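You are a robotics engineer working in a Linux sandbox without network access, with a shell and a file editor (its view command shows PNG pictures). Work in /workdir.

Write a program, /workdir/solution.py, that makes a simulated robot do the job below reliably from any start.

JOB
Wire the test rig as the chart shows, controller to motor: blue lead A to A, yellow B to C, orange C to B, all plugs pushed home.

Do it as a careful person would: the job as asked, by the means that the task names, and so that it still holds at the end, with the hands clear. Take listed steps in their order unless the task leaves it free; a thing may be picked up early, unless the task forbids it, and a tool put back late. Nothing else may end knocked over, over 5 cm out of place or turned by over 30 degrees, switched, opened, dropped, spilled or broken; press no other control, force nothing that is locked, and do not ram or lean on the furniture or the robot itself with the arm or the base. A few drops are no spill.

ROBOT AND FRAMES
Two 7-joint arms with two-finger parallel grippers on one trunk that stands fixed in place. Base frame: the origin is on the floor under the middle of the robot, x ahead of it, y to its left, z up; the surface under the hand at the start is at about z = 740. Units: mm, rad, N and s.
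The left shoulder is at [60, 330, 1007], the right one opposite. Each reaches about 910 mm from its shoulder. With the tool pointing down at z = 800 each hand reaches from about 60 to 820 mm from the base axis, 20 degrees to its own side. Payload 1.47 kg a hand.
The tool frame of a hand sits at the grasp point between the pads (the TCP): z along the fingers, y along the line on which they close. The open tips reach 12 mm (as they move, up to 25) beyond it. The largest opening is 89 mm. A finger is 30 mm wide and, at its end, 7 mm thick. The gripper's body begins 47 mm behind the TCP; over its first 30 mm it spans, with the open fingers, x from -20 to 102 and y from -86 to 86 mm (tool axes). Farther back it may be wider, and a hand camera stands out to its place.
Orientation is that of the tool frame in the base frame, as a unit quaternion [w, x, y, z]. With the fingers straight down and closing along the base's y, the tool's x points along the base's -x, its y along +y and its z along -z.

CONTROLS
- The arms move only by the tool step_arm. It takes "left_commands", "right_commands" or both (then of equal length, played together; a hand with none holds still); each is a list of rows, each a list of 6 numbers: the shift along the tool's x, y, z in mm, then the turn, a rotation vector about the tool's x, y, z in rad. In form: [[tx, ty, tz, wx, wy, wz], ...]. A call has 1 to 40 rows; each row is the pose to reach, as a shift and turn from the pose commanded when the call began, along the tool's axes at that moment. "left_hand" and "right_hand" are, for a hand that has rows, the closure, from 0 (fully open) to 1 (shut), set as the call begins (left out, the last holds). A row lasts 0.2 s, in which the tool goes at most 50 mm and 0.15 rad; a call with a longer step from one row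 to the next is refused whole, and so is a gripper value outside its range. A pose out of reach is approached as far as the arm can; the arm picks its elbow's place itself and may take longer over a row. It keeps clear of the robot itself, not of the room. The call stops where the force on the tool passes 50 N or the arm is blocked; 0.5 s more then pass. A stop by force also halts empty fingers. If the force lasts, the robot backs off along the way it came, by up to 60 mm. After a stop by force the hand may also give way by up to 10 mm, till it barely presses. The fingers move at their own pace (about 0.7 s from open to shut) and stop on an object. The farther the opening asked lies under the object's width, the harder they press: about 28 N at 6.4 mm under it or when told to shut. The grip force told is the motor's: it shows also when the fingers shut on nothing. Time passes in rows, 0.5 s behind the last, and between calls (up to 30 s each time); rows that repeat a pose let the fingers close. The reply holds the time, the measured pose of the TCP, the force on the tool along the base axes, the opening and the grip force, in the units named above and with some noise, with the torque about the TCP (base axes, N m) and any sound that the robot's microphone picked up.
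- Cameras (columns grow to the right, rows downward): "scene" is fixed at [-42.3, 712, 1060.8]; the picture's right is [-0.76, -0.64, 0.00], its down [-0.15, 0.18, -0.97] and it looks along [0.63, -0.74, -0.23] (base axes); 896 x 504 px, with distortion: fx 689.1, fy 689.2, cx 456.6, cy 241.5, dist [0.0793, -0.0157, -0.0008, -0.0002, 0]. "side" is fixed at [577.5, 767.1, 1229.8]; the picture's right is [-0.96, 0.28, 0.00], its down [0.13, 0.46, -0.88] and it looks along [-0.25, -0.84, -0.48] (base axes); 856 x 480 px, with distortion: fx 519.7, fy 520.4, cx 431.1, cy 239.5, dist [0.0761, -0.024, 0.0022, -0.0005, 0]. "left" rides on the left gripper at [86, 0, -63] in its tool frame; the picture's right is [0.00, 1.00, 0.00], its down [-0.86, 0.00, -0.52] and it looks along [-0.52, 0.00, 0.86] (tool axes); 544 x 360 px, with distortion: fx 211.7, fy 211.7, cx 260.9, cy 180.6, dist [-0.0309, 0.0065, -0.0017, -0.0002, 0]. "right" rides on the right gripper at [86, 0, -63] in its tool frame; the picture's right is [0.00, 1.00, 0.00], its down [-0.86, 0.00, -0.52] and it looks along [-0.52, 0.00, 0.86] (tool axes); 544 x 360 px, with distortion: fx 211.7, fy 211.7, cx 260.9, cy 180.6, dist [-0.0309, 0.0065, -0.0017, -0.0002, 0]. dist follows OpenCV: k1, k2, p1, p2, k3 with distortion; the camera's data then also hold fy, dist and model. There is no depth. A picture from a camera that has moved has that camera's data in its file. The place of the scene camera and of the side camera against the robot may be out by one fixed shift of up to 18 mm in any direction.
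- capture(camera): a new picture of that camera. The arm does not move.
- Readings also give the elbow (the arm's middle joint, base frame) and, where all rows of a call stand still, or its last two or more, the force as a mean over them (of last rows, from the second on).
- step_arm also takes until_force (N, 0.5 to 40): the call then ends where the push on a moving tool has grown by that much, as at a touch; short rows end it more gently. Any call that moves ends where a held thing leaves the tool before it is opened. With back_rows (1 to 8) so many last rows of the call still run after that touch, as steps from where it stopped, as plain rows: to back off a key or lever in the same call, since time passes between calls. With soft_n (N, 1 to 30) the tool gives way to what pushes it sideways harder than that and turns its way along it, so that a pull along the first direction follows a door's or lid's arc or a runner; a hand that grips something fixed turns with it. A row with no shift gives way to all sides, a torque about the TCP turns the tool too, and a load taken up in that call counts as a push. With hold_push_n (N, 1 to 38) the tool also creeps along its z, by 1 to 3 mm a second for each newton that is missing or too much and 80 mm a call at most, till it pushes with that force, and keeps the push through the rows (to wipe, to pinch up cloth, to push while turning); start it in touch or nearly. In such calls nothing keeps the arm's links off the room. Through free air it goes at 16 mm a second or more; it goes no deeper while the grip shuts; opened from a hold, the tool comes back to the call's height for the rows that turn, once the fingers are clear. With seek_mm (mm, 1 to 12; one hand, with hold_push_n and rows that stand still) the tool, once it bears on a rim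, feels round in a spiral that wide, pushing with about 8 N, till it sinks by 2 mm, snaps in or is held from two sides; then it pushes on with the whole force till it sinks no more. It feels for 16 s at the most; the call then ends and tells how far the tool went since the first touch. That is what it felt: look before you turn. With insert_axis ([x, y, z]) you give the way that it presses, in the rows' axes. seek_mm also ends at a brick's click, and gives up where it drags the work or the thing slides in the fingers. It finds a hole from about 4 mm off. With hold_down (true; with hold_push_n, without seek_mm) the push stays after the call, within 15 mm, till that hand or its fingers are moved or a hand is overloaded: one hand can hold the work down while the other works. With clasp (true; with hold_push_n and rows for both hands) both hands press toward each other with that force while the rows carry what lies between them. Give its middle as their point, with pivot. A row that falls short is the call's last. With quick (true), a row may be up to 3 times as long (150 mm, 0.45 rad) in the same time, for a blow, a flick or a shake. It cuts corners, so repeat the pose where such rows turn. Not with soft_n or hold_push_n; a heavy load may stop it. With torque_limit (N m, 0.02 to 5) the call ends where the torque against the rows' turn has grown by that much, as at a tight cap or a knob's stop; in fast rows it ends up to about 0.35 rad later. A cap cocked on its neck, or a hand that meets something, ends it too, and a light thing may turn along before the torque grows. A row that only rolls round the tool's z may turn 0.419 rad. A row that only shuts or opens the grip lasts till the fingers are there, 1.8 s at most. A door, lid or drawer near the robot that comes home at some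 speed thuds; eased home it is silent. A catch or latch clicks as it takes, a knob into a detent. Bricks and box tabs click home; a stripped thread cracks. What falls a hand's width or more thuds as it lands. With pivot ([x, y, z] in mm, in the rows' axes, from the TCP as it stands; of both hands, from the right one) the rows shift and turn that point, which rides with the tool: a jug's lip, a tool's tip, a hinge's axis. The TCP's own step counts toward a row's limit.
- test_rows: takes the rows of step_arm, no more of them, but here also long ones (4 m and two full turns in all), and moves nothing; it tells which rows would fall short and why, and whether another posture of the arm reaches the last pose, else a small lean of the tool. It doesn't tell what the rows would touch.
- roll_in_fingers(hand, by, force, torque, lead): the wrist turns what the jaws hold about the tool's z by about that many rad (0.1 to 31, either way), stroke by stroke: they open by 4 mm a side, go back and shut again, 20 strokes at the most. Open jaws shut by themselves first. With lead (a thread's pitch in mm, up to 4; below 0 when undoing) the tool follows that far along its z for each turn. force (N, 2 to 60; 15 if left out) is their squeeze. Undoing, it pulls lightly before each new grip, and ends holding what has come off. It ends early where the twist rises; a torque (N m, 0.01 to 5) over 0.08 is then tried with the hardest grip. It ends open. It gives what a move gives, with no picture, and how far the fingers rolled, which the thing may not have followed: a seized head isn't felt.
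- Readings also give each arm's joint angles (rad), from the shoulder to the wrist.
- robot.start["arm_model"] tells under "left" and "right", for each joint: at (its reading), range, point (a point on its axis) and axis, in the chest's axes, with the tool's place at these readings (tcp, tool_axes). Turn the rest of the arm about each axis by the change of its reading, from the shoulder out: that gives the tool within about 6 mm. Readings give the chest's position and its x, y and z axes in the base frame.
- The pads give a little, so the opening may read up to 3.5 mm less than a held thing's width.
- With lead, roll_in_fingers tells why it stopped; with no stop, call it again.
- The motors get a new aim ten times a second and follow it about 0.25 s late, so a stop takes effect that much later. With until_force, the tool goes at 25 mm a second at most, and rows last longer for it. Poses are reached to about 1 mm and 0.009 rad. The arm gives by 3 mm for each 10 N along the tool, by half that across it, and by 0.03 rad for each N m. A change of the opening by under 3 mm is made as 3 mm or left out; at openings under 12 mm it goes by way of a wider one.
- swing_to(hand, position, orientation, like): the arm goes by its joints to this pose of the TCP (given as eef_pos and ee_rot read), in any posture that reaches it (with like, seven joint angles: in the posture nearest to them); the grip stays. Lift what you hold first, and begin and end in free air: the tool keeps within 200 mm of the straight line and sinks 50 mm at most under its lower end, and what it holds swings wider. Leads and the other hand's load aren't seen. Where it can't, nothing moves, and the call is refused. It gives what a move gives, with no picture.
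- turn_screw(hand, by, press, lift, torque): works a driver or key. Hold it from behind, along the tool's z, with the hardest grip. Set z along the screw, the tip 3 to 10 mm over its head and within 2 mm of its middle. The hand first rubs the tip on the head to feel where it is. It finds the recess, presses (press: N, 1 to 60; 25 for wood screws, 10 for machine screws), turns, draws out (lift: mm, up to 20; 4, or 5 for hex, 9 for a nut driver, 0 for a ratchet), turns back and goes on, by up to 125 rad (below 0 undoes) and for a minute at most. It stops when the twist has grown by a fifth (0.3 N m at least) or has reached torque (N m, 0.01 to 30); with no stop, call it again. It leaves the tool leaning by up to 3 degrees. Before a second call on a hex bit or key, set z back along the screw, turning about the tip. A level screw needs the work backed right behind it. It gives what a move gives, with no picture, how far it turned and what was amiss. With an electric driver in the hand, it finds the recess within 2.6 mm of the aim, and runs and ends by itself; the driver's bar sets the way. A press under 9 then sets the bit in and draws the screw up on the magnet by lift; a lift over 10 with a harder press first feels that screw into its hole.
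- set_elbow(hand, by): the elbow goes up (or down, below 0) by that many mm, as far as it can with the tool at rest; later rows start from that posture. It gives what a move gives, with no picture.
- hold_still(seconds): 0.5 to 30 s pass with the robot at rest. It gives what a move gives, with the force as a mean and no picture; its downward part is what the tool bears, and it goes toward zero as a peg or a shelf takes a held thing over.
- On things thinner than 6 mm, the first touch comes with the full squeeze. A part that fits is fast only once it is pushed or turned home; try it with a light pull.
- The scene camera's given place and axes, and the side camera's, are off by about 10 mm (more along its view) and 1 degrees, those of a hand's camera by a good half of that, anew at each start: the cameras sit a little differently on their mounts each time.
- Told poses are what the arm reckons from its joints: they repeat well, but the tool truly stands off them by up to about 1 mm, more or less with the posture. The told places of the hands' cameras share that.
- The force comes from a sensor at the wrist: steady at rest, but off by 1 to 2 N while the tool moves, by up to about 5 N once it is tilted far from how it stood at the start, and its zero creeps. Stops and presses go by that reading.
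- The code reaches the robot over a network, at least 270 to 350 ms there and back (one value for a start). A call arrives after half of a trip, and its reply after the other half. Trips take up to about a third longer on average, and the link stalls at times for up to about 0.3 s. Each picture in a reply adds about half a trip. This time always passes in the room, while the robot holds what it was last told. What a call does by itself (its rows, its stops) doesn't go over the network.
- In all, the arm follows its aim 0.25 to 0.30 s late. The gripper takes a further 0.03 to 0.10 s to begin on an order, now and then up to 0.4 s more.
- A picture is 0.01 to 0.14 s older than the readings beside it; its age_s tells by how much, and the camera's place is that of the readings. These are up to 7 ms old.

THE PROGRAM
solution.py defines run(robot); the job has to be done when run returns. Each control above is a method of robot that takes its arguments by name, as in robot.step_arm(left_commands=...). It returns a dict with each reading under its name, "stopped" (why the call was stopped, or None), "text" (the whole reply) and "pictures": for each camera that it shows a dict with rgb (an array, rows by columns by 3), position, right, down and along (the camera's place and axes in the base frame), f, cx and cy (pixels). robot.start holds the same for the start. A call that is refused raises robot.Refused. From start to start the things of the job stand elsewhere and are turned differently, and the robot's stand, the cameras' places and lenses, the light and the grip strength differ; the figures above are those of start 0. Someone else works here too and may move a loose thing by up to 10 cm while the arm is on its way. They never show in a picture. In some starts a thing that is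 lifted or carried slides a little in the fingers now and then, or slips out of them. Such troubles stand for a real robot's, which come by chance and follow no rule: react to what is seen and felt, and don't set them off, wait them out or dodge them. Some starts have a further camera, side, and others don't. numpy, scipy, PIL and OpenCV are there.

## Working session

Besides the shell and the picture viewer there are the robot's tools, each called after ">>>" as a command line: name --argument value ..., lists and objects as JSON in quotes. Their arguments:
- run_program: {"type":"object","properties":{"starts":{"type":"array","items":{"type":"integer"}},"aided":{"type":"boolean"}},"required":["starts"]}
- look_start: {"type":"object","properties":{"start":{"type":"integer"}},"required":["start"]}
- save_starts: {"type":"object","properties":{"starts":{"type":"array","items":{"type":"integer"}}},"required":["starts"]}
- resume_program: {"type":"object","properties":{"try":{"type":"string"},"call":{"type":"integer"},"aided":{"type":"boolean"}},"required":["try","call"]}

Start 0 reads:
time_s: 0.0
left_eef_pos: [432.9, 163.9, 1054.3]
left_ee_rot: [0.0, 0.0, 1.0, 0.0]
left_ft_force: [0.0, 0.0, 0.0]
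left_torque: [0.0, 0.0, 0.0]
left_finger_gap: 88.9
left_finger_force: 0.0
left_joint angles: [0.695, -0.248, -0.243, 2.042, -0.061, 1.342, -2.669]
left_elbow: [51.1, 354.0, 1304.0]
right_eef_pos: [419.7, -194.5, 1053.3]
right_ee_rot: [0.0, -0.001, 1.0, 0.0]
right_ft_force: [0.0, 0.0, 0.0]
right_torque: [0.0, 0.0, 0.0]
right_finger_gap: 88.9
right_finger_force: 0.1
right_joint angles: [1.422, -0.536, -0.834, 2.101, -0.391, 1.429, -2.423]
right_elbow: [80.8, -452.8, 1277.2]
chest position: [-0.0, -0.1, 1007.1]
chest axes: [[1.0, 0.0004, 0.0], [-0.0004, 1.0, 0.0], [0.0, 0.0, 1.0]]
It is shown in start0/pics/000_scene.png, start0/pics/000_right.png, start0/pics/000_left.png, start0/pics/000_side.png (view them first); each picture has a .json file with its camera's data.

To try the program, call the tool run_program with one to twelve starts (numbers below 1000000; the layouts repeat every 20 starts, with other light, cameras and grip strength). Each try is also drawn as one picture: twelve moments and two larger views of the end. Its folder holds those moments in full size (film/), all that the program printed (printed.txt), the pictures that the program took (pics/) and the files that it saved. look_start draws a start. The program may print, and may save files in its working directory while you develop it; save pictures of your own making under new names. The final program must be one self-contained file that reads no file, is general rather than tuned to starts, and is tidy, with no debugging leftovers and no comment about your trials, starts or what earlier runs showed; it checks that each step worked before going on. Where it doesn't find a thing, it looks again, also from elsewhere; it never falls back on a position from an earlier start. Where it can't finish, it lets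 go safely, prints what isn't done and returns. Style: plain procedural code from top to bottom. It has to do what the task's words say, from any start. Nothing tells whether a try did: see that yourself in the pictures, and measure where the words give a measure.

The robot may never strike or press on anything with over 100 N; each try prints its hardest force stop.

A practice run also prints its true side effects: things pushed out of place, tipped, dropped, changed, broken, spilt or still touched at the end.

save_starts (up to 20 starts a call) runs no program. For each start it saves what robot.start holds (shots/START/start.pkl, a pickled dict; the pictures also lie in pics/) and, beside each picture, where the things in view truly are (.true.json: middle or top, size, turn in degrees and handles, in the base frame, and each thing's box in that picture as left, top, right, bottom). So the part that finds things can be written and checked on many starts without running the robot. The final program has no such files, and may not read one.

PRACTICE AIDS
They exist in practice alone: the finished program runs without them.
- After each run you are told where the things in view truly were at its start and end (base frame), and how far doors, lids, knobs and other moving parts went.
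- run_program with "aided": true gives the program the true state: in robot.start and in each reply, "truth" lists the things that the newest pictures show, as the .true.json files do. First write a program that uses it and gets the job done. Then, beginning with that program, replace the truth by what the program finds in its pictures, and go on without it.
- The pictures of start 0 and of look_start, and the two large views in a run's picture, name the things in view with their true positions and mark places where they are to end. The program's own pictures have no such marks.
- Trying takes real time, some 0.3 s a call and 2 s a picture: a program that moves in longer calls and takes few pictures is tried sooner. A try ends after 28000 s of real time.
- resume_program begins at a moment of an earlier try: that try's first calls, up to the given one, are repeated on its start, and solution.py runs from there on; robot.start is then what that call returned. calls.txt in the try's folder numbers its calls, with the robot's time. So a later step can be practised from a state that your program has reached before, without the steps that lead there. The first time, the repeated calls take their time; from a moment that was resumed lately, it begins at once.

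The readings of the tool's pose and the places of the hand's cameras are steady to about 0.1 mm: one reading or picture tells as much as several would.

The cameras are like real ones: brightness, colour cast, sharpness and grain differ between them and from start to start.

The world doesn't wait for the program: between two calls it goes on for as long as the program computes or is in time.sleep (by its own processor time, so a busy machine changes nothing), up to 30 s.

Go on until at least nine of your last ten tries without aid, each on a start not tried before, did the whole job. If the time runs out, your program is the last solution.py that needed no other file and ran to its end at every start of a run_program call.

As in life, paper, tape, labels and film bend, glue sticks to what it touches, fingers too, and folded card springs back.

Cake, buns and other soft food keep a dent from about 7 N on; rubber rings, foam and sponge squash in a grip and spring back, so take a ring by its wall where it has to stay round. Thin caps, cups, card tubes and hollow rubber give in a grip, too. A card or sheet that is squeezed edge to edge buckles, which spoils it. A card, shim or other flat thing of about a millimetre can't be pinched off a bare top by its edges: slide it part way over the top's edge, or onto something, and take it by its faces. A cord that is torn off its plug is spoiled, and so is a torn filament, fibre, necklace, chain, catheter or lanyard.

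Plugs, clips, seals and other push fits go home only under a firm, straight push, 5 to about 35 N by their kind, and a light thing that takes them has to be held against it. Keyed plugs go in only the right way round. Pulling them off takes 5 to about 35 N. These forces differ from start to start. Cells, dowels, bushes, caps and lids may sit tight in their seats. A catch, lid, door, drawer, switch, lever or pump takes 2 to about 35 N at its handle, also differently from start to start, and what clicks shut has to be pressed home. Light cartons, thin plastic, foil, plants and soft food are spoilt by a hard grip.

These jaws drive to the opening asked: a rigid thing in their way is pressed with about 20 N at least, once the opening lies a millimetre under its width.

```bash
cd /workdir; ls -laR . | head -50; nproc; free -g; python3 -c "import cv2, scipy, numpy; print(cv2.__version__, scipy.__version__, numpy.__version__)"; pip list 2>/dev/null
```

```text
.:
total 16
drwxr-xr-x  4 agent agent 4096 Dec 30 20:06 .
drwxr-xr-x 22 root  root  4096 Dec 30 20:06 ..
drwxr-xr-x  2 agent agent 4096 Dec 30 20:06 pics
drwxr-xr-x  3 agent agent 4096 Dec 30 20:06 start0

./pics:
total 8
drwxr-xr-x 2 agent agent 4096 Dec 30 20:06 .
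drwxr-xr-x 4 agent agent 4096 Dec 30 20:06 ..

./start0:
total 12
drwxr-xr-x 3 agent agent 4096 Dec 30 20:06 .
drwxr-xr-x 4 agent agent 4096 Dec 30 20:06 ..
drwxr-xr-x 2 agent agent 4096 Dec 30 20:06 pics

./start0/pics:
total 1620
drwxr-xr-x 2 agent agent   4096 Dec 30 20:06 .
drwxr-xr-x 3 agent agent   4096 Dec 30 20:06 ..
-rw-r--r-- 1 agent agent    270 Jan  1  1970 000_left.json
-rw-r--r-- 1 agent agent 279834 Jan  1  1970 000_left.png
-rw-r--r-- 1 agent agent    275 Jan  1  1970 000_right.json
-rw-r--r-- 1 agent agent 318159 Jan  1  1970 000_right.png
-rw-r--r-- 1 agent agent    276 Jan  1  1970 000_scene.json
-rw-r--r-- 1 agent agent 523268 Jan  1  1970 000_scene.png
-rw-r--r-- 1 agent agent    272 Jan  1  1970 000_side.json
-rw-r--r-- 1 agent agent 504365 Jan  1  1970 000_side.png
2
               total        used        free      shared  buff/cache   available
Mem:               3           0           3           0           0           3
Swap:              0           0           0
4.12.0 1.16.1 2.3.5
```

View /workdir/start0/pics/000_scene.png

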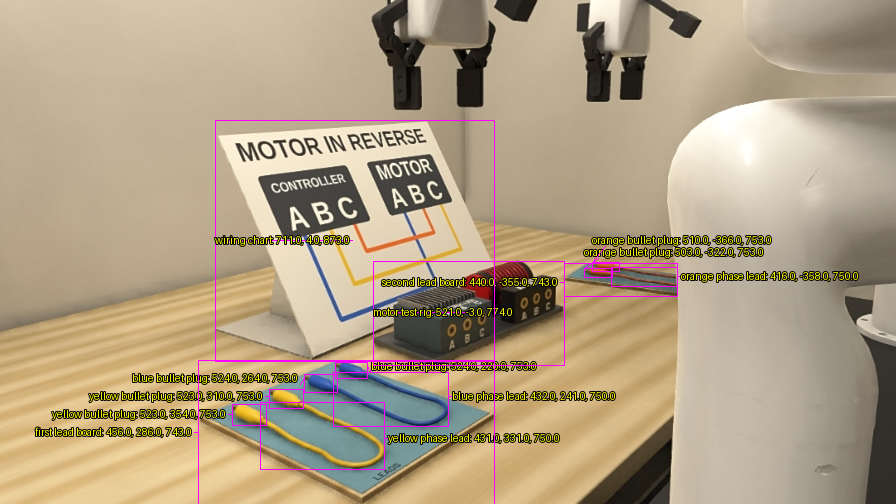

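View /workdir/start0/pics/000_right.png

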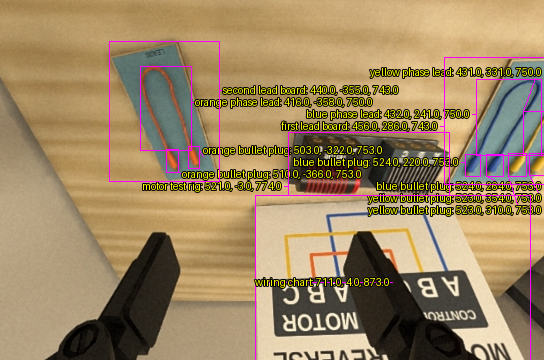

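View /workdir/start0/pics/000_left.png

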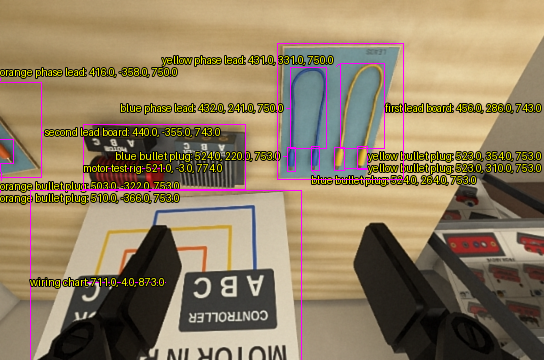

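View /workdir/start0/pics/000_side.png

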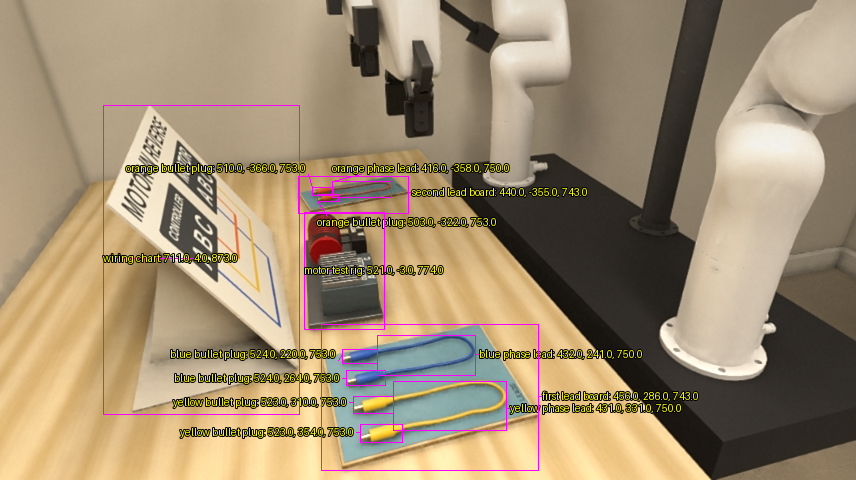

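>>> save_starts --starts '[0,1,2,3,4,5,6,7,8,9,10,11,12,13,14,15,16,17,18,19]'

```text
shots/0: start.pkl, pics/000_scene.true.json, pics/000_right.true.json, pics/000_left.true.json, pics/000_side.true.json
shots/1: start.pkl, pics/000_scene.true.json, pics/000_right.true.json, pics/000_left.true.json, pics/000_side.true.json
shots/2: start.pkl, pics/000_scene.true.json, pics/000_right.true.json, pics/000_left.true.json, pics/000_side.true.json
shots/3: start.pkl, pics/000_scene.true.json, pics/000_right.true.json, pics/000_left.true.json, pics/000_side.true.json
shots/4: start.pkl, pics/000_scene.true.json, pics/000_right.true.json, pics/000_left.true.json, pics/000_side.true.json
shots/5: start.pkl, pics/000_scene.true.json, pics/000_right.true.json, pics/000_left.true.json, pics/000_side.true.json
shots/6: start.pkl, pics/000_scene.true.json, pics/000_right.true.json, pics/000_left.true.json, pics/000_side.true.json
shots/7: start.pkl, pics/000_scene.true.json, pics/000_right.true.json, pics/000_left.true.json, pics/000_side.true.json
shots/8: start.pkl, pics/000_scene.true.json, pics/000_right.true.json, pics/000_left.true.json, pics/000_side.true.json
shots/9: start.pkl, pics/000_scene.true.json, pics/000_right.true.json, pics/000_left.true.json, pics/000_side.true.json
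shots/10: start.pkl, pics/000_scene.true.json, pics/000_right.true.json, pics/000_left.true.json, pics/000_side.true.json
shots/11: start.pkl, pics/000_scene.true.json, pics/000_right.true.json, pics/000_left.true.json, pics/000_side.true.json
shots/12: start.pkl, pics/000_scene.true.json, pics/000_right.true.json, pics/000_left.true.json, pics/000_side.true.json
shots/13: start.pkl, pics/000_scene.true.json, pics/000_right.true.json, pics/000_left.true.json, pics/000_side.true.json
shots/14: start.pkl, pics/000_scene.true.json, pics/000_right.true.json, pics/000_left.true.json, pics/000_side.true.json
shots/15: start.pkl, pics/000_scene.true.json, pics/000_right.true.json, pics/000_left.true.json, pics/000_side.true.json
shots/16: start.pkl, pics/000_scene.true.json, pics/000_right.true.json, pics/000_left.true.json, pics/000_side.true.json
shots/17: start.pkl, pics/000_scene.true.json, pics/000_right.true.json, pics/000_left.true.json, pics/000_side.true.json
shots/18: start.pkl, pics/000_scene.true.json, pics/000_right.true.json, pics/000_left.true.json, pics/000_side.true.json
shots/19: start.pkl, pics/000_scene.true.json, pics/000_right.true.json, pics/000_left.true.json, pics/000_side.true.json
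```

```bash
cd /workdir; cat start0/pics/*.json; ls -R shots | head -40
```

```text
{"position": [345.8, 163.3, 1119.1], "right": [-0.0001, 1.0, 0.0002], "down": [0.8559, -0.0, 0.5171], "along": [0.5171, 0.0003, -0.8559], "f": 211.7, "cx": 260.9, "cy": 180.6, "fy": 211.7, "dist": [-0.0309, 0.0065, -0.0017, -0.0002, 0], "model": "radial", "age_s": 0.02}{"position": [334.4, -195.7, 1115.4], "right": [-0.0019, 1.0, -0.0001], "down": [0.8558, 0.0017, 0.5175], "along": [0.5175, 0.0009, -0.8558], "f": 211.7, "cx": 260.9, "cy": 180.6, "fy": 211.7, "dist": [-0.0309, 0.0065, -0.0017, -0.0002, 0], "model": "radial", "age_s": 0.047}{"position": [-42.3, 712.0, 1060.8], "right": [-0.7643, -0.6449, 0.0], "down": [-0.1503, 0.1781, -0.9725], "along": [0.6271, -0.7433, -0.2331], "f": 689.1, "cx": 456.6, "cy": 241.5, "fy": 689.2, "dist": [0.0793, -0.0157, -0.0008, -0.0002, 0], "model": "radial", "age_s": 0.02}{"position": [577.5, 767.1, 1229.8], "right": [-0.9597, 0.2812, 0.0], "down": [0.134, 0.4575, -0.879], "along": [-0.2472, -0.8436, -0.4767], "f": 519.7, "cx": 431.1, "cy": 239.5, "fy": 520.4, "dist": [0.0761, -0.024, 0.0022, -0.0005, 0], "model": "radial", "age_s": 0.037}shots:
0
1
10
11
12
13
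14
15
16
17
18
19
2
3
4
5
6
7
8
9

shots/0:
pics
start.pkl

shots/0/pics:
000_left.json
000_left.png
000_left.true.json
000_right.json
000_right.png
000_right.true.json
000_scene.json
000_scene.png
000_scene.true.json
000_side.json
000_side.png
000_side.true.json
```

```bash
cd /workdir; cat shots/0/pics/000_left.true.json; echo; python3 -c "
import pickle, numpy as np
s=pickle.load(open('shots/0/start.pkl','rb'))
for k,v in s.items():
    if k=='pictures':
        for c,p in v.items(): print(c,{a:(b if a!='rgb' else b.shape) for a,b in p.items()})
    else: print(k,v)
"
```

```text
{"time_s": 0.0, "things": [{"name": "blue phase lead", "centre": [432.0, 241.0, 750.0], "corners": [[377.0, 257.0, 749.0], [382.0, 221.0, 749.0], [503.0, 219.0, 753.0], [502.0, 264.0, 753.0]], "top_z": 753.0, "box": [290, 67, 326, 148]}, {"name": "blue bullet plug", "centre": [524.0, 264.0, 753.0], "size": [12.0, 12.0, 47.0], "yaw": -90.0, "tilt": 90, "foot_top_z": [747.0, 759.0], "box": [311, 146, 319, 170]}, {"name": "blue bullet plug", "centre": [524.0, 220.0, 753.0], "size": [12.0, 12.0, 47.0], "yaw": -89.0, "tilt": 90, "foot_top_z": [747.0, 759.0], "box": [287, 147, 295, 171]}, {"name": "yellow phase lead", "centre": [431.0, 331.0, 750.0], "corners": [[374.0, 349.0, 749.0], [375.0, 318.0, 749.0], [502.0, 309.0, 753.0], [501.0, 354.0, 753.0]], "top_z": 753.0, "box": [340, 63, 384, 148]}, {"name": "yellow bullet plug", "centre": [523.0, 354.0, 753.0], "size": [12.0, 12.0, 47.0], "yaw": -90.0, "tilt": 90, "foot_top_z": [747.0, 759.0], "box": [357, 146, 367, 169]}, {"name": "yellow bullet plug", "centre": [523.0, 310.0, 753.0], "size": [12.0, 12.0, 47.0], "yaw": -89.0, "tilt": 90, "foot_top_z": [747.0, 759.0], "box": [334, 147, 344, 170]}, {"name": "orange phase lead", "centre": [416.0, -358.0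, 750.0], "corners": [[356.0, -349.0, 749.0], [362.0, -379.0, 749.0], [489.0, -369.0, 753.0], [482.0, -326.0, 753.0]], "top_z": 753.0, "box": [-27, 111, -6, 140]}, {"name": "orange bullet plug", "centre": [503.0, -322.0, 753.0], "size": [12.0, 12.0, 47.0], "yaw": -81.0, "tilt": 90, "foot_top_z": [747.0, 759.0], "box": [-10, 139, 13, 163]}, {"name": "orange bullet plug", "centre": [510.0, -366.0, 753.0], "size": [12.0, 12.0, 47.0], "yaw": -81.0, "tilt": 90, "foot_top_z": [747.0, 759.0], "box": [-27, 143, -6, 166]}, {"name": "first lead board", "centre": [456.0, 286.0, 743.0], "size": [180.0, 230.0, 7.0], "yaw": -89.0, "tilt": 0, "foot_top_z": [740.0, 747.0], "box": [277, 43, 403, 179]}, {"name": "motor test rig", "centre": [521.0, -3.0, 774.0], "size": [270.0, 110.0, 68.0], "yaw": -94.0, "tilt": 0, "foot_top_z": [740.0, 808.0], "box": [83, 124, 245, 189]}, {"name": "second lead board", "centre": [440.0, -355.0, 743.0], "size": [110.0, 230.0, 7.0], "yaw": -81.0, "tilt": 0, "foot_top_z": [740.0, 747.0], "box": [-27, 82, 41, 177]}, {"name": "wiring chart", "centre": [711.0, 4.0, 873.0], "size": [420.0, 193.0, 265.0], "yaw": -87.0, "tilt": 0, "foot_top_z": [740.0, 1005.0], "box": [30, 190, 301, 372]}]}
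stopped None
text time_s: 0.0
left_eef_pos: [432.9, 163.9, 1054.3]
left_ee_rot: [0.0, 0.0, 1.0, 0.0]
left_ft_force: [0.0, 0.0, 0.0]
left_torque: [0.0, 0.0, 0.0]
left_finger_gap: 88.9
left_finger_force: 0.0
left_joint angles: [0.695, -0.248, -0.243, 2.042, -0.061, 1.342, -2.669]
left_elbow: [51.1, 354.0, 1304.0]
right_eef_pos: [419.7, -194.5, 1053.3]
right_ee_rot: [0.0, -0.001, 1.0, 0.0]
right_ft_force: [0.0, 0.0, 0.0]
right_torque: [0.0, 0.0, 0.0]
right_finger_gap: 88.9
right_finger_force: 0.1
right_joint angles: [1.422, -0.536, -0.834, 2.101, -0.391, 1.429, -2.423]
right_elbow: [80.8, -452.8, 1277.2]
chest position: [-0.0, -0.1, 1007.1]
chest axes: [[1.0, 0.0004, 0.0], [-0.0004, 1.0, 0.0], [0.0, 0.0, 1.0]]
time_s 0.0
left_eef_pos [432.9, 163.9, 1054.3]
left_ee_rot [0.0, 0.0, 1.0, 0.0]
left_ft_force [0.0, 0.0, 0.0]
left_torque [0.0, 0.0, 0.0]
left_finger_gap 88.9
left_finger_force 0.0
left_joint angles [0.695, -0.248, -0.243, 2.042, -0.061, 1.342, -2.669]
left_elbow [51.1, 354.0, 1304.0]
right_eef_pos [419.7, -194.5, 1053.3]
right_ee_rot [0.0, -0.001, 1.0, 0.0]
right_ft_force [0.0, 0.0, 0.0]
right_torque [0.0, 0.0, 0.0]
right_finger_gap 88.9
right_finger_force 0.1
right_joint angles [1.422, -0.536, -0.834, 2.101, -0.391, 1.429, -2.423]
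right_elbow [80.8, -452.8, 1277.2]
chest position [-0.0, -0.1, 1007.1]
chest axes [[1.0, 0.0004, 0.0], [-0.0004, 1.0, 0.0], [0.0, 0.0, 1.0]]
scene {'position': array([ -42.3,  712. , 1060.8]), 'right': array([-0.7643, -0.6449,  0.    ]), 'down': array([-0.1503,  0.1781, -0.9725]), 'along': array([ 0.6271, -0.7433, -0.2331]), 'f': 689.1, 'cx': 456.6, 'cy': 241.5, 'fy': 689.2, 'dist': array([ 0.0793, -0.0157, -0.0008, -0.0002,  0.    ]), 'model': 'radial', 'age_s': 0.02, 'rgb': (504, 896, 3)}
right {'position': array([ 334.4, -195.7, 1115.4]), 'right': array([-1.9e-03,  1.0e+00, -1.0e-04]), 'down': array([0.8558, 0.0017, 0.5175]), 'along': array([ 0.5175,  0.0009, -0.8558]), 'f': 211.7, 'cx': 260.9, 'cy': 180.6, 'fy': 211.7, 'dist': array([-0.0309,  0.0065, -0.0017, -0.0002,  0.    ]), 'model': 'radial', 'age_s': 0.047, 'rgb': (360, 544, 3)}
left {'position': array([ 345.8,  163.3, 1119.1]), 'right': array([-1.e-04,  1.e+00,  2.e-04]), 'down': array([ 0.8559, -0.    ,  0.5171]), 'along': array([ 5.171e-01,  3.000e-04, -8.559e-01]), 'f': 211.7, 'cx': 260.9, 'cy': 180.6, 'fy': 211.7, 'dist': array([-0.0309,  0.0065, -0.0017, -0.0002,  0.    ]), 'model': 'radial', 'age_s': 0.02, 'rgb': (360, 544, 3)}
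side {'position': array([ 577.5,  767.1, 1229.8]), 'right': array([-0.9597,  0.2812,  0.    ]), 'down': array([ 0.134 ,  0.4575, -0.879 ]), 'along': array([-0.2472, -0.8436, -0.4767]), 'f': 519.7, 'cx': 431.1, 'cy': 239.5, 'fy': 520.4, 'dist': array([ 0.0761, -0.024 ,  0.0022, -0.0005,  0.    ]), 'model': 'radial', 'age_s': 0.037, 'rgb': (480, 856, 3)}
arm_model {'left': {'at': [0.69499, -0.24853, -0.24278, 2.04169, -0.06109, 1.34233, -2.66826], 'range': [[-3.05433, 3.05433], [-2.02458, 2.05949], [-3.05433, 3.05433], [-0.05236, 3.15905], [-3.05433, 3.05433], [-1.65806, 3.10669], [-3.05433, 3.05433]], 'point': [[60.0, 330.0, 0.0], [60.0, 330.0, 0.0], [4.6, 376.2, 284.0], [50.7, 354.2, 296.5], [365.3, 198.4, 294.1], [365.3, 198.4, 294.1], [432.9, 163.8, 197.1]], 'axis': [[0.0, 0.0, -1.0], [0.6404, 0.7681, 0.0], [0.1889, -0.1575, -0.9693], [0.4427, 0.8947, -0.0591], [-0.8669, 0.4439, 0.2269], [0.4559, 0.8901, 0.0003], [0.0003, -0.0005, 1.0]], 'slides': [False, False, False, False, False, False, False], 'tcp': [432.9, 163.8, 47.3], 'tool_axes': [[-1.0, 0.0001, 0.0003], [0.0001, 1.0, 0.0005], [-0.0003, 0.0005, -1.0]]}, 'right': {'at': [1.42227, -0.53494, -0.83392, 2.10173, -0.39078, 1.42995, -2.42199], 'range': [[-3.05433, 3.05433], [-2.02458, 2.05949], [-3.05433, 3.05433], [-0.05236, 3.15905], [-3.05433, 3.05433], [-1.65806, 3.10669], [-3.05433, 3.05433]], 'point': [[60.0, -330.0, 0.0], [60.0, -330.0, 0.0], [37.9, -477.7, 252.1], [80.8, -453.5, 270.0], [362.5, -245.1, 293.0], [362.5, -245.1, 293.0], [419.6, -194.8, 196.0]], 'axis': [[0.0, 0.0, 1.0], [-0.989, 0.1479, 0.0], [-0.0754, -0.5042, 0.8603], [-0.5704, 0.7294, 0.3776], [0.7435, 0.6539, -0.1401], [-0.6604, 0.7509, 0.0004], [-0.0001, 0.0005, -1.0]], 'slides': [False, False, False, False, False, False, False], 'tcp': [419.6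, -194.8, 46.2], 'tool_axes': [[-1.0, -0.0017, 0.0001], [-0.0017, 1.0, 0.0005], [-0.0001, 0.0005, -1.0]]}}
```

```bash
cd /workdir; cat > mont.py <<'E'
import cv2, numpy as np, sys
def mont(files, cols, out, scale=1.0):
    ims=[cv2.imread(f) for f in files]
    h,w=ims[0].shape[:2]
    h=int(h*scale);w=int(w*scale)
    ims=[cv2.resize(i,(w,h),interpolation=cv2.INTER_AREA if scale<1 else cv2.INTER_CUBIC) for i in ims]
    for i,f in zip(ims,files): cv2.putText(i,f[-32:],(5,15),0,0.45,(0,0,255),1)
    while len(ims)%cols: ims.append(np.zeros_like(ims[0]))
    cv2.imwrite(out,np.vstack([np.hstack(ims[i:i+cols]) for i in range(0,len(ims),cols)]))
if __name__=='__main__':
    mont(sys.argv[4:],int(sys.argv[2]),sys.argv[1],float(sys.argv[3]))
E
mkdir -p v; python3 mont.py v/a.png 4 0.55 $(for i in $(seq 0 19); do echo shots/$i/pics/000_scene.png; done); python3 mont.py v/b.png 4 0.9 $(for i in $(seq 0 9); do echo shots/$i/pics/000_right.png shots/$i/pics/000_left.png; done)
```

```text
(no output)
```

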